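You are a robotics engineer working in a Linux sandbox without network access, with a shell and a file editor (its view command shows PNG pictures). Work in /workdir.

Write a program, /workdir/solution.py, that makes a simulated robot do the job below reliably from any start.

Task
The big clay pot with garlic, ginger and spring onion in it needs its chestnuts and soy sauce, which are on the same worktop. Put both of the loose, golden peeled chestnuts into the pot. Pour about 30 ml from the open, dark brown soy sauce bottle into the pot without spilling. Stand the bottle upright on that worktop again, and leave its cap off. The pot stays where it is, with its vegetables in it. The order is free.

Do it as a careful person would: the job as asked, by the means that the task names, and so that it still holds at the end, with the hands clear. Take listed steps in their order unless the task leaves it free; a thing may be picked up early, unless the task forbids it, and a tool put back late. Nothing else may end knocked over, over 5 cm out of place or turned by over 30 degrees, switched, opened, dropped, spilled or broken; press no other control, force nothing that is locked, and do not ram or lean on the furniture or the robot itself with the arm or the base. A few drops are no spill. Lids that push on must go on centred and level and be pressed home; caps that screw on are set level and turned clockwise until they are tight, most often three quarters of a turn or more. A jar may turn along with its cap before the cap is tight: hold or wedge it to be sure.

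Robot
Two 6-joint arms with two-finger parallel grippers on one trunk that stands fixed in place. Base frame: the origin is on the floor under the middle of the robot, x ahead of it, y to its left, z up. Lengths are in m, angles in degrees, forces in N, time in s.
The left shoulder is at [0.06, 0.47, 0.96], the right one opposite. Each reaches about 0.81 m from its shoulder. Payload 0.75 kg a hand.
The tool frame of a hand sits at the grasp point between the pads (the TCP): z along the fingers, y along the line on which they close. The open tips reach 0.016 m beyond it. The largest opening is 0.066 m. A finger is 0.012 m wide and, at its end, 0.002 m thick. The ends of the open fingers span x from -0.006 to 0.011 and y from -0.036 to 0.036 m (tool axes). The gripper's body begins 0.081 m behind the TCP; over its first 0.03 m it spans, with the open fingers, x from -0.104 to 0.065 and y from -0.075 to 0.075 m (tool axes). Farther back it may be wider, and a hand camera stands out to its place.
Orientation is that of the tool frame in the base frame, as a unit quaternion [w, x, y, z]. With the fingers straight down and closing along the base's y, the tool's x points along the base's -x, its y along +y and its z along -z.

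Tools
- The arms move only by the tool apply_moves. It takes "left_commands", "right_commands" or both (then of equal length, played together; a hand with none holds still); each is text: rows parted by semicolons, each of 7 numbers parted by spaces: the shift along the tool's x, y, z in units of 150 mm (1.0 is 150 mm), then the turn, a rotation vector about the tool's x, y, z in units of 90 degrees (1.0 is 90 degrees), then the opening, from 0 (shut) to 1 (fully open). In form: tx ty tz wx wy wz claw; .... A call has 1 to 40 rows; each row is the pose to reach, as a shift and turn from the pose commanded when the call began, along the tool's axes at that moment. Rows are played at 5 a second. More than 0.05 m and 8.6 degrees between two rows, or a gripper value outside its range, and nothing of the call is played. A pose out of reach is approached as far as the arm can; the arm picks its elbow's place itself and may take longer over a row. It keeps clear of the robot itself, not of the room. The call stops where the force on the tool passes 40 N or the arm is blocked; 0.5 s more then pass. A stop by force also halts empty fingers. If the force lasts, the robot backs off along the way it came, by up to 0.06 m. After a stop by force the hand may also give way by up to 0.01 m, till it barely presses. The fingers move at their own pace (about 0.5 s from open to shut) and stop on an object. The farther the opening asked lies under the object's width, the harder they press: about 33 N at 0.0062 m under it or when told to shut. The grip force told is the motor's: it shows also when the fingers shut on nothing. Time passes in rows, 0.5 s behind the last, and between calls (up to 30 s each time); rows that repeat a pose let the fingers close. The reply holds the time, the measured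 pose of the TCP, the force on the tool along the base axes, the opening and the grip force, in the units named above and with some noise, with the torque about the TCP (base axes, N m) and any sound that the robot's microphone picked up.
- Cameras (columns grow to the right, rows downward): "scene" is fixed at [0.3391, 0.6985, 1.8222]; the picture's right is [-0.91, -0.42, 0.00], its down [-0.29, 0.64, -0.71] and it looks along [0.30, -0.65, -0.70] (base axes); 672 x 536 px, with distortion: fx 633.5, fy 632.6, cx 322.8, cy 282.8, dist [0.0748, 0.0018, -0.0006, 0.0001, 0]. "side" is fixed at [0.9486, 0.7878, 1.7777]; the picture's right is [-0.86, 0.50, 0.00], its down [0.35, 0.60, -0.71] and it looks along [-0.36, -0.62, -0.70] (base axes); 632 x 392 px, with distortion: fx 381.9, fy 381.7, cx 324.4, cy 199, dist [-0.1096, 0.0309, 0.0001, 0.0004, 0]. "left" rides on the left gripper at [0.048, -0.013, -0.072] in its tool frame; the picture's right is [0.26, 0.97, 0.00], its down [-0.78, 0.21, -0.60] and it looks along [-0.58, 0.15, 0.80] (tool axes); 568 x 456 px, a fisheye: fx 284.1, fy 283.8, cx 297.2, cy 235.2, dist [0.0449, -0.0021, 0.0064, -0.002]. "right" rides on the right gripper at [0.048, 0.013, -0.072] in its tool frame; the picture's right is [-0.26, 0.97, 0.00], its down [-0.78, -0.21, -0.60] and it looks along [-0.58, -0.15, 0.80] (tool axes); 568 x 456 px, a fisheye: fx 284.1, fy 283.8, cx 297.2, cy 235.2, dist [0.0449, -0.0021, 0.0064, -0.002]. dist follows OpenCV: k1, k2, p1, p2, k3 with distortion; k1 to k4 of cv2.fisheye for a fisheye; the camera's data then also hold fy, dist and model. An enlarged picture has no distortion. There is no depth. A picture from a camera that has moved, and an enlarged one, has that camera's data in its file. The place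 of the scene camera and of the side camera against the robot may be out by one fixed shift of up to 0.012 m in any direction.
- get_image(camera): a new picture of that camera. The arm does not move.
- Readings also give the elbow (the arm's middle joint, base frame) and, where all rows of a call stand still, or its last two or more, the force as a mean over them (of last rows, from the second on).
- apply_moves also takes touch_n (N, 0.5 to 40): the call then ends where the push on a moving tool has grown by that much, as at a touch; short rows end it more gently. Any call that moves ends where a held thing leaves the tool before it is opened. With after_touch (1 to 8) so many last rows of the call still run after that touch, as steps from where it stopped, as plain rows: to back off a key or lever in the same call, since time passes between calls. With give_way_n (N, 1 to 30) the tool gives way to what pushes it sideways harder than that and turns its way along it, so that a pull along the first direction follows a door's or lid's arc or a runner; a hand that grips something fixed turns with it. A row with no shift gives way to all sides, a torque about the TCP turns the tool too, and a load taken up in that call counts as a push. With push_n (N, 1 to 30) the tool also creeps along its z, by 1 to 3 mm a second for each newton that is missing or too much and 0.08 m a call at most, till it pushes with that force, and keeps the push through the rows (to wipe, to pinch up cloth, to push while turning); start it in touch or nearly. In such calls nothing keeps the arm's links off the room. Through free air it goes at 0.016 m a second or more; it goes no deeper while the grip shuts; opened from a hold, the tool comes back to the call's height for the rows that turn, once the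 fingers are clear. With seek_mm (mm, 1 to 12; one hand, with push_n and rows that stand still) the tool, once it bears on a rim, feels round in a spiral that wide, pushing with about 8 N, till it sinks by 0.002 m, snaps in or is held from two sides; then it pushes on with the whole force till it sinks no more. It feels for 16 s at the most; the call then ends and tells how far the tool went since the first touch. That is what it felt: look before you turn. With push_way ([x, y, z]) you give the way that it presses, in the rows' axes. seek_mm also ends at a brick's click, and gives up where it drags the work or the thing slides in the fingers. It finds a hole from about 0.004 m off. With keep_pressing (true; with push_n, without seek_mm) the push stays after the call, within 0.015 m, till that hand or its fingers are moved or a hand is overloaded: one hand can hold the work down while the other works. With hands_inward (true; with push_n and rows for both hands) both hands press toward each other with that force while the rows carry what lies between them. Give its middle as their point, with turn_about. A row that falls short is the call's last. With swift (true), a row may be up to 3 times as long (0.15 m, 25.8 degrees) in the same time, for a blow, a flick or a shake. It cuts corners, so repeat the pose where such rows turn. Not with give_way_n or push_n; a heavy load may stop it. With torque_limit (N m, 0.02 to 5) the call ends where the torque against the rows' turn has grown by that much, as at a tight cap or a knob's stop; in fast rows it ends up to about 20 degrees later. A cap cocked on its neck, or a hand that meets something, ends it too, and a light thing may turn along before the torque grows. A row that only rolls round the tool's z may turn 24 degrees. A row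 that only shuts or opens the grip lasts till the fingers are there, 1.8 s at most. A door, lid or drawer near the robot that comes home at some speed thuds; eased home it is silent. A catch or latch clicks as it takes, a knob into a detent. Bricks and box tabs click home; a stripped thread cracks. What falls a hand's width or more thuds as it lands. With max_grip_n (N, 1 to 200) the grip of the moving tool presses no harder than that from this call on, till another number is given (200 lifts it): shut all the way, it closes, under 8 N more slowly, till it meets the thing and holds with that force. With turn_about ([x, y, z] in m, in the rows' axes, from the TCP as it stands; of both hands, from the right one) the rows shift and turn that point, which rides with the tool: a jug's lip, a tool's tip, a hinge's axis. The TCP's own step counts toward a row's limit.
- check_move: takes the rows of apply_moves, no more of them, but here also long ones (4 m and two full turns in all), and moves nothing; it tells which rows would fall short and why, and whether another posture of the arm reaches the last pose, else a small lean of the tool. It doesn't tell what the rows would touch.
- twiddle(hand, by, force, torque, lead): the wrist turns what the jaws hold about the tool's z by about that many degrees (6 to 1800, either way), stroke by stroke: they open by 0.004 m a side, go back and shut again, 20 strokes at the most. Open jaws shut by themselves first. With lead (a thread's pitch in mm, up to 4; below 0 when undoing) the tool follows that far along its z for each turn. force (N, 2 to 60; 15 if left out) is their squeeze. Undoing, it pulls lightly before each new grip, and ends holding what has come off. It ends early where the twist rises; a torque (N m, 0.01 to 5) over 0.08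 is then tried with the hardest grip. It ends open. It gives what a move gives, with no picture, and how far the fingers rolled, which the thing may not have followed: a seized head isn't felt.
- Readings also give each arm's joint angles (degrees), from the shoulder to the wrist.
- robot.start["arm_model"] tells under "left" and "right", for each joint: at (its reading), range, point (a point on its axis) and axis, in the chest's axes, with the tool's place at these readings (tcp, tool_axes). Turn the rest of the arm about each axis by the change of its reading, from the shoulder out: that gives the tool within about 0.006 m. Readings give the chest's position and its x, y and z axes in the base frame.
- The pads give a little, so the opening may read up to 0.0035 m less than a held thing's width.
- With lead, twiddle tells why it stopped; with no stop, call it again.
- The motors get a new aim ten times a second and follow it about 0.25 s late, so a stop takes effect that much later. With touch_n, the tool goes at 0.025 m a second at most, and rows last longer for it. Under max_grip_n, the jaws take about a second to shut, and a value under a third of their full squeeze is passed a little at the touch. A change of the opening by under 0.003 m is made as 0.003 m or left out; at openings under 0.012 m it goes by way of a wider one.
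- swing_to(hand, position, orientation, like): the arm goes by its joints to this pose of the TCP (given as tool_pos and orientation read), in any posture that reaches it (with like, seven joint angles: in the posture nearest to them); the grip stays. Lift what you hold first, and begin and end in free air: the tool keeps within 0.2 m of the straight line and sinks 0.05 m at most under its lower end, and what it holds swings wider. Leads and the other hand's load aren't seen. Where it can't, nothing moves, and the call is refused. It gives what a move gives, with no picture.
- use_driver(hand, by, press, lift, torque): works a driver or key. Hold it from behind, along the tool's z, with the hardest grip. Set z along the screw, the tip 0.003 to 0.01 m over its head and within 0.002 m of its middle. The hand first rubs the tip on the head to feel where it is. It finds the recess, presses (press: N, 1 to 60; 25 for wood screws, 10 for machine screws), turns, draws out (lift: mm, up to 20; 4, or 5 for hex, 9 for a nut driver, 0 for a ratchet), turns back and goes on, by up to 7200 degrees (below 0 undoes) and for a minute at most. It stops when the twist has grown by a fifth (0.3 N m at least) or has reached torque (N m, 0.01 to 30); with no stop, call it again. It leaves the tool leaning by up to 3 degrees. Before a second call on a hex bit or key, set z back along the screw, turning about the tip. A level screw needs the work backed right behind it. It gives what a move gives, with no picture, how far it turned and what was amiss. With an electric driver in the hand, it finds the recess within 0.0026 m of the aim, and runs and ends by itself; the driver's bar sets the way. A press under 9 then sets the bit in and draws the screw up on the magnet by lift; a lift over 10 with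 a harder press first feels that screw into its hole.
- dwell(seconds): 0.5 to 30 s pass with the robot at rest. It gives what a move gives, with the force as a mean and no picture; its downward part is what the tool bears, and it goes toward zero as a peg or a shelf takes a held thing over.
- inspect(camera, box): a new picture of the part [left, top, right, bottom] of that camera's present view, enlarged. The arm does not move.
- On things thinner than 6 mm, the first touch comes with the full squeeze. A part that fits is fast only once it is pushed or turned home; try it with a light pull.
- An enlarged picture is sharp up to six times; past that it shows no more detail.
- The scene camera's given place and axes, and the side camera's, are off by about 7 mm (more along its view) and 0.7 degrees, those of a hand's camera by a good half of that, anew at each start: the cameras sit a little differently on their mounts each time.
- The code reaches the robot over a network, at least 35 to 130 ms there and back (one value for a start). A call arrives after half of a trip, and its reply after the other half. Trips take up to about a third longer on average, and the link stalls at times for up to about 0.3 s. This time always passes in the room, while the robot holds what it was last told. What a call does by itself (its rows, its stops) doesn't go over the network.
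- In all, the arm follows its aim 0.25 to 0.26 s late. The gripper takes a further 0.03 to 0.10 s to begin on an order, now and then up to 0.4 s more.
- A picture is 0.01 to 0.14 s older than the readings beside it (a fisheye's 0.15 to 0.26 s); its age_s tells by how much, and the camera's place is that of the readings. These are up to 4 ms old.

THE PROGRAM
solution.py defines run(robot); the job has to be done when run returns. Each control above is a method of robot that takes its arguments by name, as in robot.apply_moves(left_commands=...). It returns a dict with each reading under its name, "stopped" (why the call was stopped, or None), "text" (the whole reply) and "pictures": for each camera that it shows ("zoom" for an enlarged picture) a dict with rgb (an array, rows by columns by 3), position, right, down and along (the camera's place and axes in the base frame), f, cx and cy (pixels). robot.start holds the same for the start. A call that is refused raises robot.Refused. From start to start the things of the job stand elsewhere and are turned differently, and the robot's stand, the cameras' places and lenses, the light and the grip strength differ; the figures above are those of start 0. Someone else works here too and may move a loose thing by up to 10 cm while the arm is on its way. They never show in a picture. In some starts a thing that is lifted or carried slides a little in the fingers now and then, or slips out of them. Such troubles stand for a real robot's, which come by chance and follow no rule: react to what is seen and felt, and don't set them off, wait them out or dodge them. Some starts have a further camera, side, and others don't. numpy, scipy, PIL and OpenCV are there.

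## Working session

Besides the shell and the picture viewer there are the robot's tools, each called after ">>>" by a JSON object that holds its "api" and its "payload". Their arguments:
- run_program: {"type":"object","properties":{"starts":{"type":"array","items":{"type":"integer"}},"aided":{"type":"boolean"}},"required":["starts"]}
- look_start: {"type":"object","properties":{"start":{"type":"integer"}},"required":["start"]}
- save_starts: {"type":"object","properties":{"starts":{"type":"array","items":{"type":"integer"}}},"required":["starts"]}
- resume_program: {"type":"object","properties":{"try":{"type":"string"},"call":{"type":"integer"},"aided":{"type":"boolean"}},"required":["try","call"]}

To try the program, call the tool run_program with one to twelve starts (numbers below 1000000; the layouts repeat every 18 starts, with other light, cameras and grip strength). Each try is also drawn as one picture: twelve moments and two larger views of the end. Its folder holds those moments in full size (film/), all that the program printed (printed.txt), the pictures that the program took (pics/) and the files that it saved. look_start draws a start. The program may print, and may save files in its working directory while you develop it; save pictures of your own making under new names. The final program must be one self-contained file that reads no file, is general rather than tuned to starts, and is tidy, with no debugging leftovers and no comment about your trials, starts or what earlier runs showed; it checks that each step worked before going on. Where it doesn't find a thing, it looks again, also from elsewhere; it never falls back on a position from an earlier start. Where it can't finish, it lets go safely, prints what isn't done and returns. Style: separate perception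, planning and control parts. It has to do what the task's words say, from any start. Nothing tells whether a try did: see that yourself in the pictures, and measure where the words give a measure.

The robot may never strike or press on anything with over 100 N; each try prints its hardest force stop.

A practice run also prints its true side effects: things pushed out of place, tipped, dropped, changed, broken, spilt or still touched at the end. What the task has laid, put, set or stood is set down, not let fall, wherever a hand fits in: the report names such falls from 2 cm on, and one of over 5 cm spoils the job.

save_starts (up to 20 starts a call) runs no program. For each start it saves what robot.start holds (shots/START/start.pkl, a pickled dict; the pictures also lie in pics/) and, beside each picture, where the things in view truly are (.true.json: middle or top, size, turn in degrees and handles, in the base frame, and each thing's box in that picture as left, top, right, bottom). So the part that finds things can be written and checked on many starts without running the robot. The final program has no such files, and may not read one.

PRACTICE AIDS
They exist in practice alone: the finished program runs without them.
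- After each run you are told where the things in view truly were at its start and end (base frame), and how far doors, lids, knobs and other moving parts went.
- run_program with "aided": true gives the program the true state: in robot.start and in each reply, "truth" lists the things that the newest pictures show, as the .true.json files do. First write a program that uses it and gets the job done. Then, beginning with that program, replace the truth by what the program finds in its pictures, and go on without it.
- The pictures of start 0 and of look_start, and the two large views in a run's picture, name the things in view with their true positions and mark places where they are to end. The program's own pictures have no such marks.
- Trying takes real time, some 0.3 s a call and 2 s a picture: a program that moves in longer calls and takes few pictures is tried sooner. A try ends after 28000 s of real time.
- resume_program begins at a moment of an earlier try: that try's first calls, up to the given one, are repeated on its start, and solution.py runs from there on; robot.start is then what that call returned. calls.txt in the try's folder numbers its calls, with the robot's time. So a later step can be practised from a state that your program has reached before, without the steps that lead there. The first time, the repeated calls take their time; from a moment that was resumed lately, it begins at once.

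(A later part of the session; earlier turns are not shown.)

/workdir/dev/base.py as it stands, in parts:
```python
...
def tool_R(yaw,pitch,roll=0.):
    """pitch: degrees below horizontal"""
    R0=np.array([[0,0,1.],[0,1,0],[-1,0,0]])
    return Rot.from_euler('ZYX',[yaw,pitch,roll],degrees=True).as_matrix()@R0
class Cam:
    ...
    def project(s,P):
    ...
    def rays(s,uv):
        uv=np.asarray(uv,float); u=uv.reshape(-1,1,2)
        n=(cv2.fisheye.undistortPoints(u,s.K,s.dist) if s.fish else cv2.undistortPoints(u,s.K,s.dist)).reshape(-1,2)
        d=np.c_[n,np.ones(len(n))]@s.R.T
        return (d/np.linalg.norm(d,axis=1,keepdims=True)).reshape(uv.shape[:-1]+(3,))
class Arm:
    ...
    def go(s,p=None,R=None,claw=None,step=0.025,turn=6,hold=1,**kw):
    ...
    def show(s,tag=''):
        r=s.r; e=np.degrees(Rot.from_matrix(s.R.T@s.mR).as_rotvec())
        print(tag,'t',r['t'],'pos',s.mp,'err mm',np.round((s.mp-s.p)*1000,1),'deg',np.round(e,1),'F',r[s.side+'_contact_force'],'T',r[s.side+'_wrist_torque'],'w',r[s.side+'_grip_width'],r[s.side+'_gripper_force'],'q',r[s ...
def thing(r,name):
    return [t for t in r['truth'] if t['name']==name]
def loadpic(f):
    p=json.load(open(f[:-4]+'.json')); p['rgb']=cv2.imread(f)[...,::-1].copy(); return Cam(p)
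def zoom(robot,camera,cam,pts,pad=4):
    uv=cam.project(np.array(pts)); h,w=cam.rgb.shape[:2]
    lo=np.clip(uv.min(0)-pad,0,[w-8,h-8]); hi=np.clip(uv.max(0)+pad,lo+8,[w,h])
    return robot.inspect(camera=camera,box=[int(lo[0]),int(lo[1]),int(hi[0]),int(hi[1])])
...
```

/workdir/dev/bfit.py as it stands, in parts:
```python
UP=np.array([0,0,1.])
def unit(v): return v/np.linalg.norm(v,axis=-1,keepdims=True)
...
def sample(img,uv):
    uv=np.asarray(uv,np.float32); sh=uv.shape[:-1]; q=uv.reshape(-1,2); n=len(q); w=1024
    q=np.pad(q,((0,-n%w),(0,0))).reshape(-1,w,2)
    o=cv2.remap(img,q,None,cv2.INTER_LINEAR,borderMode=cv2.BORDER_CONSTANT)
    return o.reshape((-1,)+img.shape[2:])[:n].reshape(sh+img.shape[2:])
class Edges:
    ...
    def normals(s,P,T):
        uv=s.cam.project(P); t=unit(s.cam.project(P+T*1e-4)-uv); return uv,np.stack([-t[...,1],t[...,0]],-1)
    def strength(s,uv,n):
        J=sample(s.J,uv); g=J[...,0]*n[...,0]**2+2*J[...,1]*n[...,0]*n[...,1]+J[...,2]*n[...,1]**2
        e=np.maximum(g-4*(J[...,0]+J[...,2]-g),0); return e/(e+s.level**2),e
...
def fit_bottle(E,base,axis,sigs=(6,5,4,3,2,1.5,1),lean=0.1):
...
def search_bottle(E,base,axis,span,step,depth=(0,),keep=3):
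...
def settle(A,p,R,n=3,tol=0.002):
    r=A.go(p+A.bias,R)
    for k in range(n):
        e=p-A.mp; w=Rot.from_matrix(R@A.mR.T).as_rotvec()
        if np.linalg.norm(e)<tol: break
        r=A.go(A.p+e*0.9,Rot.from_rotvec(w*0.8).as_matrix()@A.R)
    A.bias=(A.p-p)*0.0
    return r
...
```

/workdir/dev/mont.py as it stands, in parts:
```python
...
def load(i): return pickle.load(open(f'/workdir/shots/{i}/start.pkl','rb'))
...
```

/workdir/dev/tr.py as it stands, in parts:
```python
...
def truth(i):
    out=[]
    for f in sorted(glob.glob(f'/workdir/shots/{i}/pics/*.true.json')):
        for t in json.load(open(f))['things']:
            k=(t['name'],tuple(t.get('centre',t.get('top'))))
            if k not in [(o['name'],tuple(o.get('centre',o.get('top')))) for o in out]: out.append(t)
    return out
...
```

View /workdir/dev/v.png

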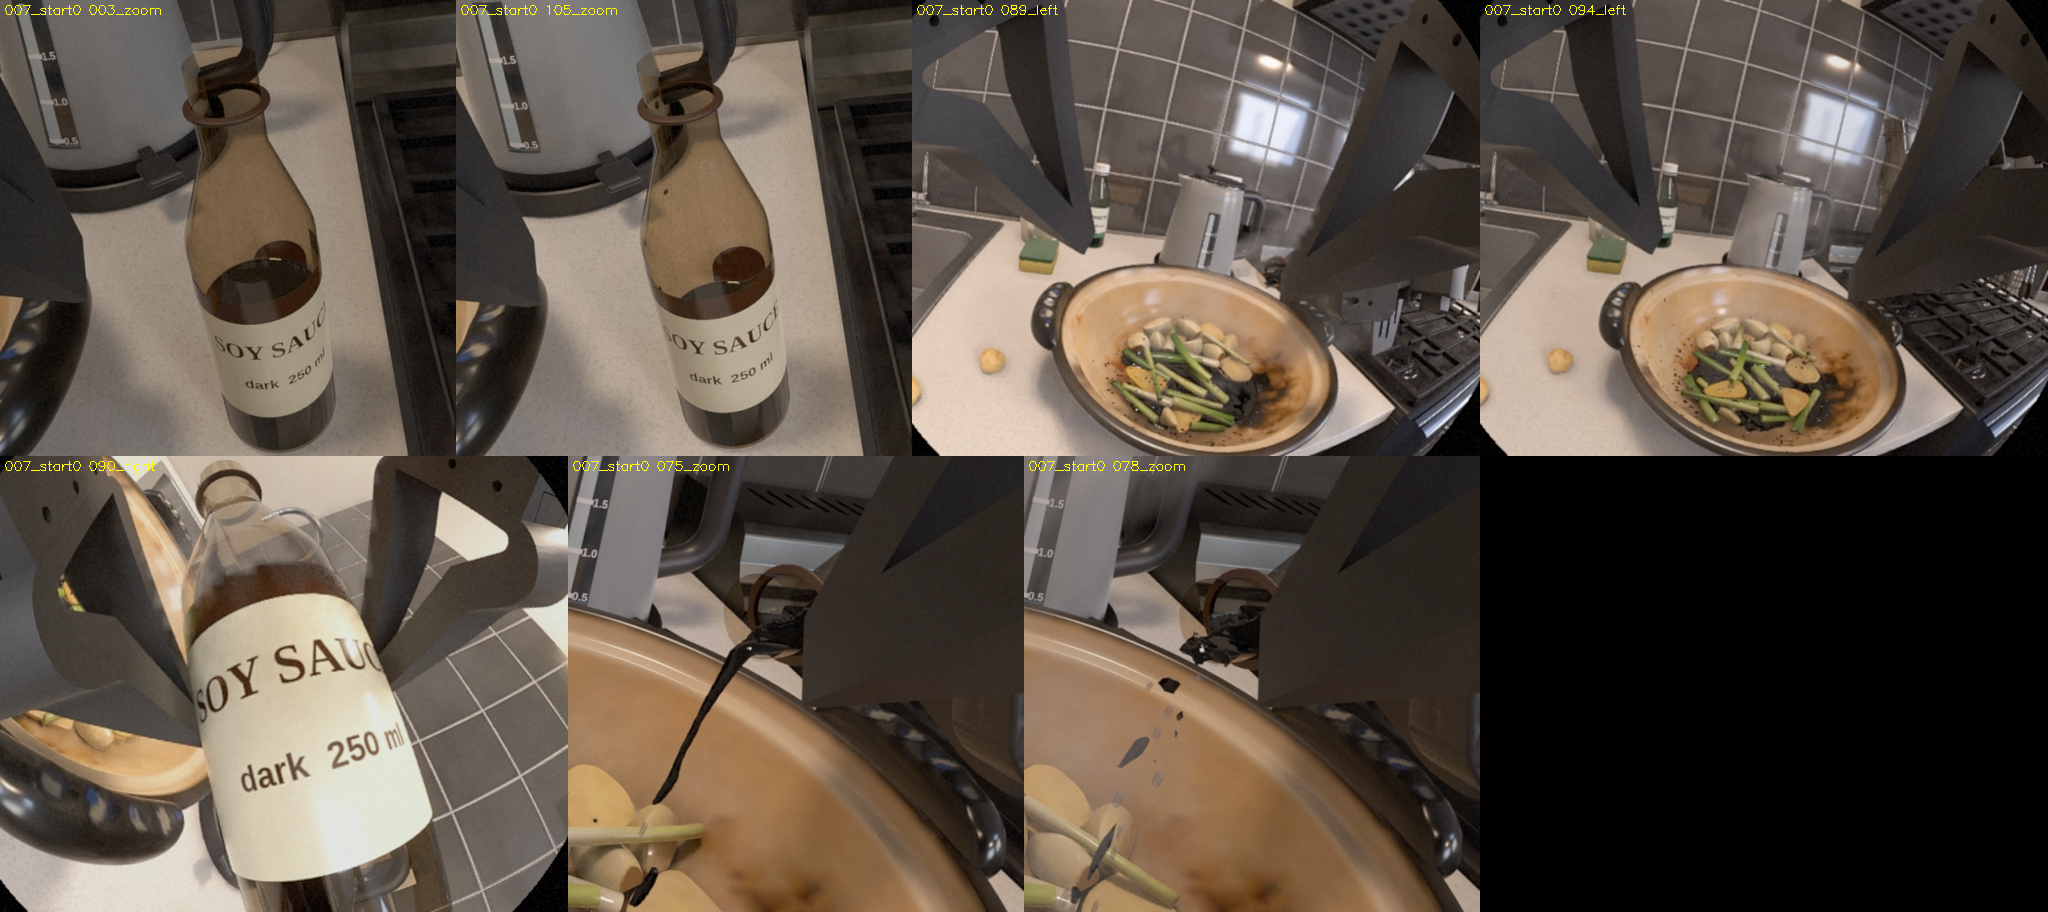

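View /workdir/dev/v2.png

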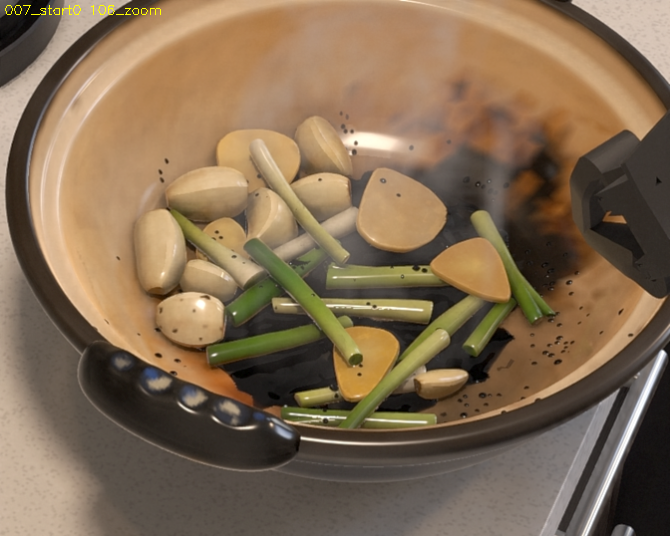

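```bash
cd /workdir; cat >> dev/bfit.py <<'E'
def level_scores(cam,base,axis):
    d=cam.pos-base; hc=d@axis; e1=unit(d-hc*axis); e2=np.cross(axis,e1)
    L=cv2.GaussianBlur(np.log(cam.rgb.astype(np.float32).sum(2)/3+5),(0,0),0.8)
    hs=np.arange(0.025,0.112,0.0002); a=np.radians(np.linspace(120,240,49))[:,None]
    ring=0.0255*(np.cos(a)*e1+np.sin(a)*e2)
    P=base+ring[None]+hs[:,None,None]*axis
    ray=unit(cam.pos-P); flat=ray-(ray@axis)[...,None]*axis
    t=-2*(flat*ring).sum(-1)/(flat*flat).sum(-1)*1.035
    seen=hs[:,None]+t*(ray@axis)>0.1005
    def at(dz): return sample(L,cam.project(P+axis*dz))
    c=(at(0.0008)+at(0.0016))/2-(at(-0.0008)+at(-0.0016))/2
    sc=(np.tanh(c/0.7)*seen).sum(1)/np.maximum(seen.sum(1),25)
    return hs,sc
E
cat > dev/t.py <<'E'
import sys,glob,time
exec(open('dev/base.py').read()+open('dev/bfit.py').read())
for f,b in (('007_start0/pics/003_zoom',[0.6643,-0.3335,0.9124]),('007_start0/pics/105_zoom',[0.6688,-0.3329,0.9128])):
    c=loadpic('runs/'+f+'.png'); base,a,q=fit_bottle(Edges(c),np.array(b),unit(np.array([-.019,.026,1])))
    hs,sc=level_scores(c,base,a); print(base.round(4),a.round(3),q,hs[sc.argmax()],sc.max())
ang=np.linspace(0,2*np.pi,90)
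out=[]
for f,b,pot in (('003_start4/pics/010_right',[.559,-.244,.91],[.62,.02]),('007_start0/pics/094_left',None,[.62,-.08]),('005_start0/pics/014_zoom',None,[.62,-.08])):
    c=loadpic('runs/'+f+'.png'); E=Edges(c); cen=np.array([*pot,.91]); ax=UP
    if b: 
        base,a,q=search_bottle(E,np.array(b),UP,0.03,0.002,(-.015,0,.015)); Q=Rot.align_vectors([a],[UP])[0].as_matrix(); cen=base+Q@(cen-b); ax=a
    from scipy.optimize import least_squares
    def circ(x,r,z):
        a=unit(ax+[x[3],x[4],0]); e1=unit(np.cross(a,[0,1,0])); e2=np.cross(a,e1); u=np.cos(ang)[:,None]*e1+np.sin(ang)[:,None]*e2
        return cen+x[:3]+r*u+z*a,np.cross(a,u)
    x=np.zeros(5)
    if not b:
        g=np.arange(-.04,.04,.004); sc=[(E.strength(*E.normals(*circ([i,j,k,0,0],.155,.103)))[0].mean()+E.strength(*E.normals(*circ([i,j,k,0,0],.145,.105)))[0].mean(),i,j,k) for i in g for j in g for k in (-.02,-.01,0,.01,.02)]
        x[:3]=max(sc)[1:]; print(x)
    im=(255*(c.rgb[...,::-1]/255.)**.7).astype(np.uint8); im=cv2.resize(im,None,fx=2,fy=2)
    for r,z in ((.155,.103),(.145,.105),(.133,.092),(.075,.009))+(((.14,.07),(.13,.045),(.11,.02),(.085,0)) if b else ()):
        for u in c.project(circ(x,r,z)[0])*2+.5: cv2.circle(im,(int(u[0]),int(u[1])),1,(0,255,0),-1)
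    if b: im=im[::-1,::-1][400:900,:500]
    elif 'left' in f: im=im[::-1,::-1][412:912,200:900]
    else: im=im[150:650,380:1200]
    out.append(im)
cv2.imwrite('dev/v.png',np.hstack(out))
E
python3 dev/t.py
```

```text
[ 0.6628 -0.3334  0.913 ] [-0.017  0.027  0.999] 0.7870041492924 0.07219999999999971 0.4539914812360491
[ 0.6693 -0.3322  0.9118] [-0.015  0.026  1.   ] 0.7373668881877686 0.055999999999999814 0.430054931640625
[ 0.008  0.008 -0.02   0.     0.   ]
[-0.008  0.004 -0.02   0.     0.   ]
```

View /workdir/dev/v.png

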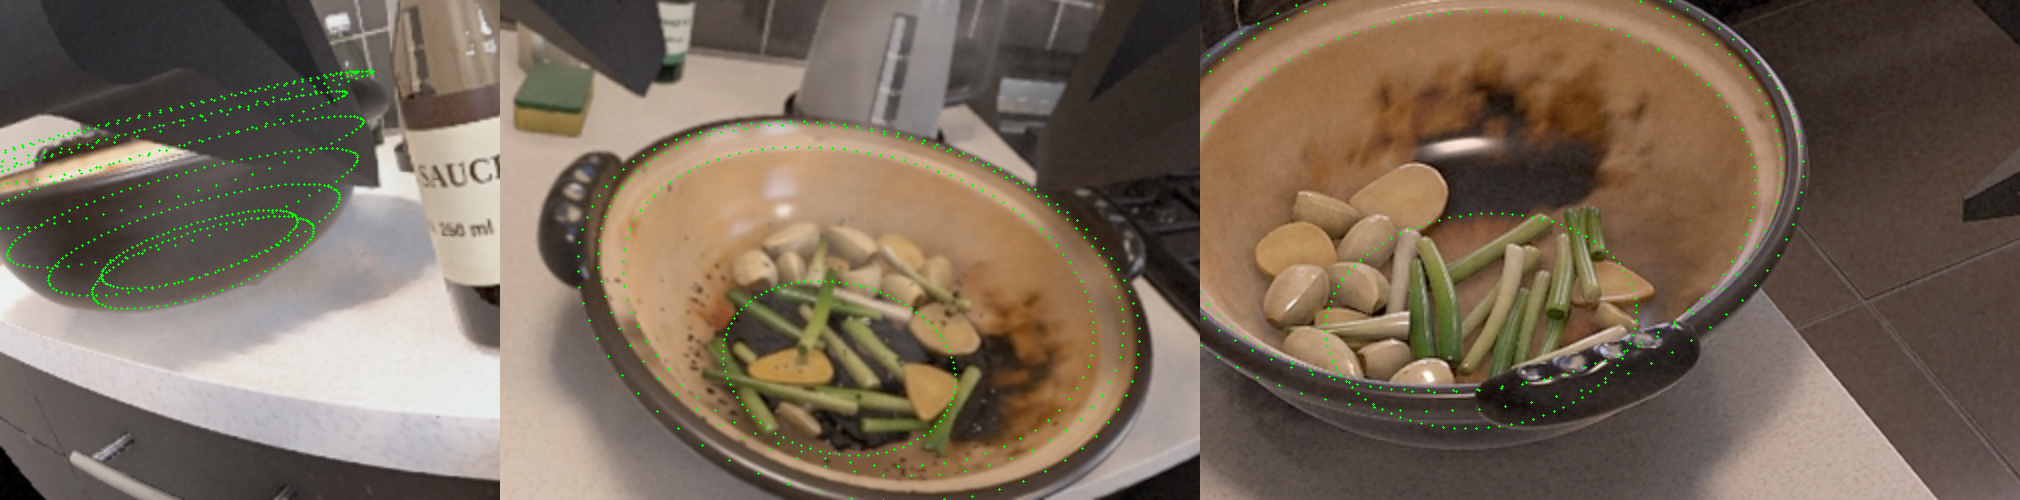

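```bash
cd /workdir; cat > dev/potcal.py <<'E'
import sys,glob,time
exec(open('dev/base.py').read()+open('dev/bfit.py').read())
sys.path.insert(0,'dev'); from tr import truth
from scipy.optimize import least_squares
from scipy import ndimage as ndi
def warm(rgb):
    f=cv2.GaussianBlur(rgb.astype(np.float32),(0,0),0.8)+4
    return np.log(f[...,0]/f[...,2]),f
def onplane(c,uv,z):
    d=c.rays(uv); return c.pos+d*((z-c.pos[2])/d[...,2])[...,None]
data=[]
for i in range(17):
    s=pickle.load(open(f'shots/{i}/start.pkl','rb')); pot=[t for t in truth(i) if t['name']=='clay pot'][0]
    for n in ('scene','side'):
        c=Cam(s['pictures'][n]); w,f=warm(c.rgb); g=f.mean(2)
        m=(w>0.55)&(g>45); lab,k=ndi.label(ndi.binary_closing(m,iterations=1))
        u=c.project(np.array([*pot['centre'][:2],1.0])).astype(int); sub=lab[max(0,u[1]-60):u[1]+60,max(0,u[0]-60):u[0]+60]; b=np.bincount(sub.ravel()); b[0]=0
        m=(lab==b.argmax()).astype(np.uint8); cs=max(cv2.findContours(m,cv2.RETR_EXTERNAL,cv2.CHAIN_APPROX_NONE)[0],key=len)[:,0]
        h=cv2.convexHull(cs)[:,0].astype(float)
        data.append((i,n,c,h,np.array(pot['centre']),np.radians(pot['yaw'])))
def res(x):
    out=[]
    for i,n,c,h,p,y in data:
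        o=np.array([[np.cos(y),-np.sin(y)],[np.sin(y),np.cos(y)]])@x[2:4]
        out.append((np.linalg.norm(onplane(c,h,x[0])[:,:2]-p[:2]-o,axis=1)-x[1])/np.sqrt(len(h)))
    return np.concatenate(out)
r=least_squares(res,[1.0,.14,0,0],loss='cauchy',f_scale=0.003); print(r.x)
for i,n,c,h,p,y in data:
    q=onplane(c,h,r.x[0])[:,:2]; rr=least_squares(lambda x:np.linalg.norm(q-x[:2],axis=1)-x[2],[*p[:2],.14],loss='cauchy',f_scale=0.002)
    print(i,n,((rr.x[:2]-p[:2])*1000).round(),(rr.x[2]*1000).round(1),end=' | ')
E
python3 dev/potcal.py
```

```text
[ 1.00899306  0.1440059  -0.00151777 -0.00587218]
0 scene [-9. 13.] 146.4 | 0 side [-6. 10.] 140.9 | 1 scene [-1.  4.] 142.7 | 1 side [7. 1.] 148.1 | 2 scene [ 20. -24.] 152.2 | 2 side [ -3. -23.] 136.4 | 3 scene [-5. 13.] 147.3 | 3 side [12.  8.] 147.1 | 4 scene [ 6. -8.] 147.1 | 4 side [5. 6.] 137.5 | 5 scene [6. 1.] 149.1 | 5 side [3. 7.] 142.1 | 6 scene [-10.  13.] 144.0 | 6 side [2. 7.] 146.6 | 7 scene [13. 10.] 138.4 | 7 side [-8. 21.] 126.8 | 8 scene [20. -7.] 147.8 | 8 side [ 8. -3.] 147.4 | 9 scene [-16. -28.] 143.1 | 9 side [-7. -1.] 146.0 | 10 scene [ 1. 16.] 133.5 | 10 side [1. 4.] 141.2 | 11 scene [-7. 33.] 140.4 | 11 side [ 1. -6.] 149.3 | 12 scene [15.  0.] 143.3 | 12 side [ 1. -8.] 141.0 | 13 scene [  1. -11.] 147.9 | 13 side [-3.  0.] 150.5 | 14 scene [10. 19.] 145.6 | 14 side [ 8. 15.] 143.1 | 15 scene [ 7. 12.] 145.0 | 15 side [ 4. 13.] 148.6 | 16 scene [ 5. -0.] 145.0 | 16 side [-4. 12.] 148.0 | 
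```

```bash
cd /workdir; cat > dev/nut.py <<'E'
TOP=0.91
def onplane(c,uv,z):
    d=c.rays(uv); return c.pos+d*((z-c.pos[2])/np.minimum(d[...,2],-1e-3))[...,None]
def colours(cam):
    f=cv2.GaussianBlur(cam.rgb.astype(np.float32),(0,0),0.8)+4
    warm=np.log(f[...,0]/f[...,2]); red=np.log(f[...,0]/f[...,1]); g=f.mean(2)
    pale=(g>np.percentile(g,70))&(g<245); pale&=warm<np.percentile(warm[pale],60)
    return warm-np.median(warm[pale]),red-np.median(red[pale]),g/np.median(g[pale])
def golden_blobs(cam):
    warm,red,g=colours(cam)
    m=cv2.morphologyEx(((warm>0.33)&(g>0.3)&(red>0.04)).astype(np.uint8),cv2.MORPH_OPEN,np.ones((3,3),np.uint8))
    out=[]; H,W=m.shape
    for c in cv2.findContours(m,cv2.RETR_EXTERNAL,cv2.CHAIN_APPROX_NONE)[0]:
        if len(c)<12: continue
        hull=cv2.convexHull(c); x,y,w,h=cv2.boundingRect(c)
        if x<1 or y<1 or x+w>=W or y+h>=H: continue
        mask=np.zeros_like(m); cv2.fillConvexPoly(mask,hull,1); v,u=np.nonzero(mask)
        d=cam.rays(np.c_[u,v]); ray=unit(d.mean(0)); ev=np.linalg.eigvalsh(np.cov(d.T))[1:]; semi=2*np.sqrt(ev)
        ring=cv2.dilate(mask,np.ones((9,9),np.uint8))-cv2.dilate(mask,np.ones((5,5),np.uint8))
        out.append(dict(ray=ray,semi=semi,uv=np.array([u.mean(),v.mean()]),solid=m[v,u].mean(),warm=np.median(warm[v,u]),red=np.median(red[v,u]),g=np.median(g[v,u]),ring=np.median(g[ring>0]),ringw=np.median(warm[ring>0])))
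    return out
def find_nuts(cam):
    out=[]
    for b in golden_blobs(cam):
        if b['ray'][2]>-0.2: continue
        D=(TOP+0.012-cam.pos[2])/b['ray'][2]; b['p']=cam.pos+D*b['ray']; b['size']=2*b['semi']*D
        if 0.015<b['size'][0] and b['size'][1]<0.055: out.append(b)
    return out
E
cat > dev/t.py <<'E'
import sys,glob,time
exec(open('dev/base.py').read()+open('dev/bfit.py').read()+open('dev/nut.py').read())
sys.path.insert(0,'dev'); from tr import truth
T=[];miss=[]
for i in range(18):
    s=pickle.load(open(f'shots/{i}/start.pkl','rb')); tr=truth(i); nuts=[np.array(t['centre']) for t in tr if 'chestnut' in t['name']]; pot=np.array([t for t in tr if t['name']=='clay pot'][0]['centre'])
    for n in ('scene','side'):
        c=Cam(s['pictures'][n]); k=0
        for b in find_nuts(c):
            e=min(np.linalg.norm(b['p']-q) for q in nuts); v=[e*1000,*(b['size']*1000),b['solid'],b['warm'],b['red'],b['g'],b['ring'],b['ringw']]
            if e<0.04: T.append(v); k+=1
            elif np.linalg.norm(onplane(c,b['uv'],1.0)[:2]-pot[:2])>0.16 and 0.4<b['p'][0]<1.1 and abs(b['p'][1])<0.7: print('false',i,n,b['p'].round(2),np.round(v[1:],2))
        if k!=2: miss.append((i,n,k))
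np.set_printoptions(suppress=True,linewidth=150); print(np.percentile(T,[0,10,50,90,100],axis=0).round(2)); print(miss)
E
python3 dev/t.py
```

```text
false 0 side [1.02 0.13 0.92] [19.4  47.96  0.93  0.36  0.1   0.44  0.6   0.27]
false 1 scene [1.02 0.24 0.92] [22.23 44.5   0.78  0.36  0.09  0.38  0.49  0.3 ]
false 2 scene [ 0.66 -0.45  0.92] [16.45 23.14  0.88  0.35  0.1   0.67  0.47  0.29]
false 6 scene [1.03 0.25 0.92] [21.89 48.07  0.67  0.34  0.09  0.42  0.55  0.31]
false 7 side [ 0.57 -0.35  0.92] [15.81 21.82  1.    0.61  0.22  0.35  0.18  0.53]
false 9 scene [1.01 0.2  0.92] [26.56 45.91  0.59  0.35  0.09  0.34  0.43  0.29]
false 9 side [ 0.69 -0.33  0.92] [22.46 43.77  0.85  0.53  0.2   0.39  0.19  0.22]
false 10 side [1.03 0.23 0.92] [29.77 48.11  0.86  0.36  0.09  0.48  0.65  0.28]
false 11 side [ 0.76 -0.24  0.92] [18.45 26.78  1.    0.62  0.34  0.34  1.41  0.12]
false 11 side [ 0.67 -0.36  0.92] [23.14 49.32  0.9   0.58  0.21  0.4   0.19  0.26]
false 12 scene [1.06 0.2  0.92] [34.88 50.52  0.73  0.35  0.09  0.4   0.57  0.29]
false 12 scene [0.49 0.17 0.92] [18.75 27.06  0.76  0.34  0.18  0.34  0.34  0.32]
false 12 scene [0.49 0.1  0.92] [22.01 32.89  0.75  0.34  0.18  0.31  0.32  0.32]
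false 13 scene [1.06 0.1  0.92] [30.13 45.36  0.73  0.34  0.08  0.38  0.61  0.27]
false 13 side [ 0.75 -0.32  0.92] [26.65 29.42  0.95  0.43  0.24  0.38  1.25  0.07]
false 13 side [ 0.71 -0.25  0.92] [34.51 35.44  0.78  0.44  0.17  0.58  0.6   0.14]
false 15 scene [1.04 0.18 0.92] [19.02 46.12  0.76  0.35  0.09  0.38  0.48  0.3 ]
false 17 scene [ 0.5  -0.16  0.92] [19.48 31.88  0.77  0.4   0.17  0.57  0.47  0.23]
[[ 2.88 20.98 24.99  0.94  0.52  0.17  0.7   0.94 -0.15]
 [ 6.04 27.74 29.74  0.96  0.58  0.19  0.77  1.01  0.02]
 [10.79 30.04 34.35  0.97  0.66  0.21  0.91  1.13  0.05]
 [19.82 34.85 37.67  0.99  0.72  0.24  1.12  1.34  0.09]
 [29.65 37.83 38.99  1.    0.78  0.26  1.25  1.55  0.15]]
[(2, 'side', 0), (16, 'scene', 0), (16, 'side', 0)]
```

```bash
cd /workdir; cat > dev/x2.py <<'E'
def azim(side,p): return np.degrees(np.arctan2(p[1]-(0.47 if side=='left' else -0.47),p[0]-0.06))
def hv(a): return np.array([np.cos(np.radians(a)),np.sin(np.radians(a)),0])
SH={'left':np.array([.06,.47,.96]),'right':np.array([.06,-.47,.96])}
def steep(side,p,top=70,lim=0.585):
    for pitch in range(top,9,-1):
        R=tool_R(azim(side,p),pitch)
        if np.linalg.norm(p-R[:,2]*.2-SH[side])<lim: break
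    return R
def blob_near(cam,p):
    bs=[b for b in golden_blobs(cam) if b['solid']>.85 and b['warm']>.45 and 0.008<b['semi'][1]*np.linalg.norm(p-cam.pos)<0.028]
    return max(bs,key=lambda b:b['ray']@unit(p-cam.pos))
def pick(robot,A,p):
    R=steep(A.side,p+UP*.03); A.bias=np.zeros(3); off=R@np.array([0.003,0,0.009]); obs=[]
    A.go(p-R[:,2]*0.13+UP*0.05,R,claw=1,step=.04,turn=8)
    for d in (0.11,0.06,0.03,0.0):
        settle(A,p-off-R[:,2]*d,R); A.show('d %.2f'%d)
        cam=Cam(robot.get_image(camera=A.side)['pictures'][A.side]); b=blob_near(cam,p); obs.append((cam.pos,b['ray'],b['semi']))
        p=cam.pos+b['ray']*(p[2]-cam.pos[2])/b['ray'][2]
        if len(obs)>1:
            (c0,r0,s0),(c1,r1,s1)=obs[0],obs[-1]; k=s1[1]/s0[1]; D=min(np.roots([k*k-1,-2*(c1-c0)@r1,-(c1-c0)@(c1-c0)]),key=lambda v:abs(v-.1))
            t=np.linalg.lstsq(np.c_[r0,-r1],c1-c0,rcond=None)[0]
            print('  by size',(c1+r1*D).round(4),'size',(2*s1*D*1000).round(1),'by rays',(c1+r1*t[1]).round(4))
            p=c1+r1*D
        print('  p',p.round(4),'tool',(A.mR.T@(p-A.mp)*1000).round(1))
    A.go(claw=0,hold=4,max_grip_n=6); A.show('shut')
    A.go(A.p-R[:,2]*0.03+UP*0.14); A.show('up')
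    r=robot.get_image(camera=A.side); print(thing(r,'peeled chestnut'))
def run(robot):
    s=robot.start
    pot=np.array(thing(s,'clay pot')[0]['centre']); nuts=[np.array(t['centre']) for t in thing(s,'peeled chestnut')]
    A=Arm(robot,'left'); az=azim('left',pot); far=np.linalg.norm((pot-SH['left'])[:2])>0.76
    for k,p in enumerate(nuts):
        pick(robot,A,p)
        back,z=(((0.115,0.995),(0.06,1.02)) if far else ((0.0,0.945),(0.03,0.97)))[k]
        q=pot-hv(az)*back; q[2]=z; R=steep('left',q,lim=0.6)
        hi=q-hv(az)*0.05; hi[2]=1.1
        A.go(hi,steep('left',hi,lim=0.59)); robot.get_image(camera='left')
        A.go(q+UP*0.04-hv(az)*0.015,R); robot.get_image(camera='left')
        r=A.go(q,R,step=0.005,touch_n=15); A.show('in')
        r=zoom(robot,'scene',Cam(s['pictures']['scene']),[pot+[x,y,zz] for x in(-.14,.14) for y in (-.14,.14) for zz in(-.05,.05)]); print(thing(r,'peeled chestnut'))
        A.go(claw=.8,hold=3)
        r=robot.get_image(camera='left'); print(thing(r,'peeled chestnut'))
        A.go(hi,steep('left',hi,lim=0.59))
E
cat dev/base.py dev/bfit.py dev/nut.py dev/x2.py > solution.py
```

```text
(no output)
```

>>> {"api": "run_program", "payload": {"starts": [0,4], "aided": true}}

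```text
start 0: the program ran to its end; ended at 58 s after 50 calls; force stops 0; side effects: chestnut was dropped, not set down; chestnut was dropped, not set down; peeled chestnut was let fall 5 cm into its place; peeled chestnut was let fall 7 cm into its place; picture: runs/008_start0/film.png
truly, at the start (base frame, m): peeled chestnut middle [0.569, 0.232, 0.921], turned 56.0 degrees; clay pot middle [0.62, -0.08, 0.965], turned 180.0 degrees; peeled chestnut middle [0.637, 0.15, 0.921], turned 43.0 degrees; soy sauce bottle middle [0.661, -0.32, 1.004], turned -67.0 degrees; sink unit worktop top [0.808, -0.067, 0.91], turned -90.0 degrees; front left burner knob middle [0.413, -0.504, 0.866], turned to 0.0 degrees (shut 0.0, open 270.0); rear left burner knob middle [0.413, -0.621, 0.866], turned to 0.0 degrees (shut 0.0, open 270.0); medium burner cap middle [0.598, -0.528, 0.918], turned -180.0 degrees; oven dial middle [0.413, -0.758, 0.866], turned to 0.0 degrees (shut 0.0, open 270.0)
truly, at the end (base frame, m): peeled chestnut middle [0.576, -0.028, 0.933], turned 26.0 degrees; clay pot middle [0.62, -0.08, 0.965], turned -180.0 degrees; peeled chestnut middle [0.561, -0.093, 0.936], turned -56.0 degrees; soy sauce bottle middle [0.661, -0.32, 1.004], turned -67.0 degrees; sink unit worktop top [0.808, -0.067, 0.91], turned -90.0 degrees; ginger slice middle [0.608, 0.008, 0.934], turned 168.0 degrees; spring onion piece middle [0.615, -0.016, 0.932], turned -8.0 degrees; garlic clove middle [0.598, -0.03, 0.925], turned 73.0 degrees; ginger slice middle [0.57, -0.065, 0.923], turned -172.0 degrees; spring onion piece middle [0.618, -0.022, 0.925], turned -126.0 degrees; spring onion piece middle [0.593, -0.069, 0.927], turned 60.0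 degrees; spring onion piece middle [0.618, -0.04, 0.924], turned 61.0 degrees; spring onion piece middle [0.572, -0.091, 0.926], turned -111.0 degrees; spring onion piece middle [0.627, -0.057, 0.929], turned 47.0 degrees; spring onion piece middle [0.629, -0.039, 0.925], turned 58.0 degrees; spring onion piece middle [0.621, -0.07, 0.924], turned 35.0 degrees
truly, parts that move: front left burner knob turns from 0 (shut) to 270 (open) degrees: 0 at the start, 0 to 0 on the way, 0 at the end; rear left burner knob turns from 0 (shut) to 270 (open) degrees: 0 at the start, 0 to 0 on the way, 0 at the end; oven dial turns from 0 (shut) to 270 (open) degrees: 0 at the start, 0 to 0 on the way, 0 at the end
 0.9835] err mm [ 0.8  0.5 13.3] deg [ 0.5 -1.3 -0.2] F [0.8, -0.1, 4.7] T [0.02, 0.23, -0.02] w 0.0659 0.1 q [28.9, 34.6, 0.0, 58.7, 0.4, 56.4, -0.1]
  by size [0.6345 0.1499 0.9155] size [29.4 30.1] by rays [0.6289 0.1523 0.921 ]
  p [0.6345 0.1499 0.9155] tool [ 1.6 -0.7 77.8]
d 0.03 t 39.6 pos [0.6196 0.1584 0.9512] err mm [ 0.5  0.9 11.8] deg [ 0.4 -1.2 -0.4] F [3.7, -2.1, 5.5] T [0.09, 0.37, -0.03] w 0.0659 0.0 q [29.1, 40.6, 0.0, 54.3, -0.2, 54.8, 0.2]
  by size [0.6327 0.1495 0.9183] size [28.4 29.7] by rays [0.6273 0.1517 0.9228]
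  p [0.6327 0.1495 0.9183] tool [ 3.  -1.5 36.3]
d 0.00 t 41.8 pos [0.6304 0.1501 0.9287] err mm [-1.9  0.6  8.6] deg [ 0.6 -0.6 -0.2] F [-19.9, 12.2, -1.0] T [0.04, 0.2, -0.02] w 0.0659 0.0 q [29.2, 45.2, 0.0, 50.2, 0.4, 54.5, -0.1]
  by size [0.6328 0.1498 0.9196] size [27.7 29.5] by rays [0.6274 0.1518 0.923 ]
  p [0.6328 0.1498 0.9196] tool [2.7 1.  9. ]
shut t 46.1 pos [0.6318 0.15   0.9291] err mm [-0.5  0.5  9. ] deg [ 0.5 -0.7 -0.3] F [-12.6, 7.2, -0.6] T [0.07, -0.08, -0.08] w 0.0287 5.1 q [29.2, 45.5, 0.0, 49.4, 0.2, 54.8, 0.0]
up t 47.9 pos [0.6187 0.1573 1.0641] err mm [ -0.5   0.5 -22. ] deg [ 0.6 -0.9 -0. ] F [-9.6, 4.1, -1.8] T [-0.07, -0.27, 0.0] w 0.0287 5.4 q [29.1, 50.0, 0.0, 14.5, 0.3, 85.1, -0.1]
[{'name': 'peeled chestnut', 'centre': [0.575, -0.029, 0.933], 'size': [0.035, 0.038, 0.024], 'yaw': 26.0, 'tilt': 9, 'foot_top_z': [0.917, 0.949]}, {'name': 'peeled chestnut', 'centre': [0.623, 0.155, 1.056], 'size': [0.03, 0.031, 0.024], 'yaw': 41.0, 'tilt': 12, 'foot_top_z': [1.04, 1.071]}]
STOP stopped in row 7 (left hand): the force on the tool changed by as much as was asked; the commanded pose now lies on the row's line, as far along as the tool got
in t 54.3 pos [ 0.5717 -0.0296  1.0143] err mm [0. 0. 0.] deg [0. 0. 0.] F [-14.3, 12.6, -7.3] T [-0.19, -0.31, 0.02] w 0.0285 5.0 q [44.3, 47.5, 0.0, 38.3, 0.1, 43.5, 0.0]
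[{'name': 'peeled chestnut', 'centre': [0.575, -0.029, 0.933], 'size': [0.035, 0.038, 0.024], 'yaw': 26.0, 'tilt': 9, 'foot_top_z': [0.917, 0.949]}, {'name': 'peeled chestnut', 'centre': [0.578, -0.033, 1.01], 'size': [0.03, 0.031, 0.024], 'yaw': 30.0, 'tilt': 13, 'foot_top_z': [0.994, 1.026]}]
[{'name': 'peeled chestnut', 'centre': [0.576, -0.028, 0.933], 'size': [0.035, 0.038, 0.024], 'yaw': 26.0, 'tilt': 9, 'foot_top_z': [0.917, 0.949]}, {'name': 'peeled chestnut', 'centre': [0.561, -0.093, 0.936], 'size': [0.03, 0.031, 0.024], 'yaw': -56.0, 'tilt': 99, 'foot_top_z': [0.919, 0.954]}]

start 4: the program ran to its end; ended at 62 s after 52 calls; force stops 1, the hardest at 40 N; side effects: soy sauce tipped; clay pot was pushed out of place; picture: runs/008_start4/film.png
truly, at the start (base frame, m): peeled chestnut middle [0.575, 0.329, 0.921], turned 51.0 degrees; clay pot middle [0.62, 0.02, 0.965], turned 180.0 degrees; peeled chestnut middle [0.658, 0.301, 0.921], turned -107.0 degrees; soy sauce bottle middle [0.559, -0.244, 1.004], turned -115.0 degrees; sink unit worktop top [0.808, 0.033, 0.91], turned -90.0 degrees; rear left burner knob middle [0.413, -0.521, 0.866], turned to 0.0 degrees (shut 0.0, open 270.0); front left burner knob middle [0.413, -0.404, 0.866], turned to 0.0 degrees (shut 0.0, open 270.0); oven dial middle [0.413, -0.658, 0.866], turned to 0.0 degrees (shut 0.0, open 270.0); medium burner cap middle [0.598, -0.428, 0.918], turned -180.0 degrees
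truly, at the end (base frame, m): peeled chestnut middle [0.575, 0.329, 0.921], turned 51.0 degrees; clay pot middle [0.635, -0.129, 0.965], turned -166.0 degrees; peeled chestnut middle [0.788, 0.016, 0.92], turned 42.0 degrees; soy sauce bottle middle [0.525, -0.289, 0.963], turned -125.0 degrees; sink unit worktop top [0.808, 0.033, 0.91], turned -90.0 degrees; spring onion piece middle [0.607, -0.068, 0.93], turned 23.0 degrees; spring onion piece middle [0.629, -0.086, 0.924], turned 62.0 degrees; spring onion piece middle [0.618, -0.089, 0.924], turned 64.0 degrees; garlic clove middle [0.677, -0.064, 0.931], turned 0.0 degrees; spring onion piece middle [0.628, -0.103, 0.929], turned 54.0 degrees; ginger slice middle [0.578, -0.112, 0.924], turned -166.0 degrees; spring onion piece middle [0.594, -0.122, 0.928], turned 79.0 degrees; spring onion piece middle [0.663, -0.101, 0.931], turned 103.0 degrees; spring onion piece middle [0.63, -0.108, 0.924], turned 49.0 degrees; garlic clove middle [0.684, -0.09, 0.929], turned -155.0 degrees; spring onion piece middle [0.582, -0.135, 0.927], turned -93.0 degrees
truly, parts that move: rear left burner knob turns from 0 (shut) to 270 (open) degrees: 0 at the start, 0 to 0 on the way, 0 at the end; front left burner knob turns from 0 (shut) to 270 (open) degrees: 0 at the start, 0 to 0 on the way, 0 at the end; oven dial turns from 0 (shut) to 270 (open) degrees: 0 at the start, 0 to 0 on the way, 0 at the end
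.6518 0.3007 0.9201] size [29.3 31.1] by rays [0.6552 0.3003 0.9156]
  p [0.6518 0.3007 0.9201] tool [ 4.4  0.7 69.3]
d 0.03 t 43.8 pos [0.6412 0.3031 0.9589] err mm [-0.4 -0.5  1.1] deg [ 0.   0.2 -0. ] F [0.1, -0.6, 5.5] T [0.14, 0.46, 0.03] w 0.0659 0.2 q [16.0, 39.6, 0.0, 51.6, 0.0, 69.0, 0.3]
  by size [0.6526 0.3004 0.9191] size [29.2 31.4] by rays [0.6543 0.3002 0.9172]
  p [0.6526 0.3004 0.9191] tool [ 2.5  0.5 41.5]
d 0.00 t 46.1 pos [0.6536 0.301  0.9283] err mm [-1.8  1.3 -0.4] deg [-0.2  0.8 -0.3] F [-27.7, 8.6, -2.0] T [-0.01, 0.1, 0.06] w 0.0659 0.1 q [16.0, 43.7, 0.0, 50.0, -0.4, 66.6, 0.5]
  by size [0.6518 0.3005 0.9205] size [29.  31.1] by rays [0.6528 0.3004 0.9196]
  p [0.6518 0.3005 0.9205] tool [ 4.2 -1.   6.8]
shut t 50.2 pos [0.6555 0.3007 0.9283] err mm [ 0.1  1.  -0.4] deg [-0.1  0.3  0.1] F [-15.3, 4.5, 0.4] T [-0.15, -0.39, 0.0] w 0.0294 3.5 q [15.9, 43.8, 0.0, 49.9, -0.2, 66.0, 0.1]
up t 51.8 pos [0.6483 0.3026 1.0371] err mm [  2.8   0.1 -59.8] deg [-0.2  0.8 -0. ] F [-12.4, 4.1, -4.3] T [-0.1, -0.3, -0.01] w 0.0294 3.9 q [16.0, 50.5, 0.0, 15.9, -0.2, 93.9, 0.0]
[{'name': 'peeled chestnut', 'centre': [0.575, 0.329, 0.921], 'size': [0.035, 0.038, 0.024], 'yaw': 51.0, 'tilt': 10, 'foot_top_z': [0.906, 0.937]}, {'name': 'peeled chestnut', 'centre': [0.651, 0.303, 1.03], 'size': [0.03, 0.031, 0.024], 'yaw': -107.0, 'tilt': 11, 'foot_top_z': [1.015, 1.045]}]
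STOP stopped in row 5 (left hand): the force on the tool passed its limit at 40 N (the readings are from after the stop); the commanded pose is now the measured one
STOP stopped in row 3 (left hand): the force on the tool changed by as much as was asked; the commanded pose now lies on the row's line, as far along as the tool got
in t 57.5 pos [0.5891 0.0595 1.008 ] err mm [0. 0. 0.] deg [0. 0. 0.] F [15.2, -12.2, 7.4] T [0.34, 0.38, -0.02] w 0.0294 5.2 q [38.0, 42.0, 0.0, 44.2, -0.8, 55.0, 0.0]
[{'name': 'peeled chestnut', 'centre': [0.575, 0.329, 0.921], 'size': [0.035, 0.038, 0.024], 'yaw': 51.0, 'tilt': 10, 'foot_top_z': [0.906, 0.937]}, {'name': 'peeled chestnut', 'centre': [0.595, 0.058, 1.001], 'size': [0.03, 0.031, 0.024], 'yaw': -129.0, 'tilt': 30, 'foot_top_z': [0.983, 1.02]}]
[{'name': 'peeled chestnut', 'centre': [0.575, 0.329, 0.921], 'size': [0.035, 0.038, 0.024], 'yaw': 51.0, 'tilt': 10, 'foot_top_z': [0.906, 0.937]}, {'name': 'peeled chestnut', 'centre': [0.789, 0.015, 0.921], 'size': [0.03, 0.031, 0.024], 'yaw': 41.0, 'tilt': 168, 'foot_top_z': [0.905, 0.937]}]
```

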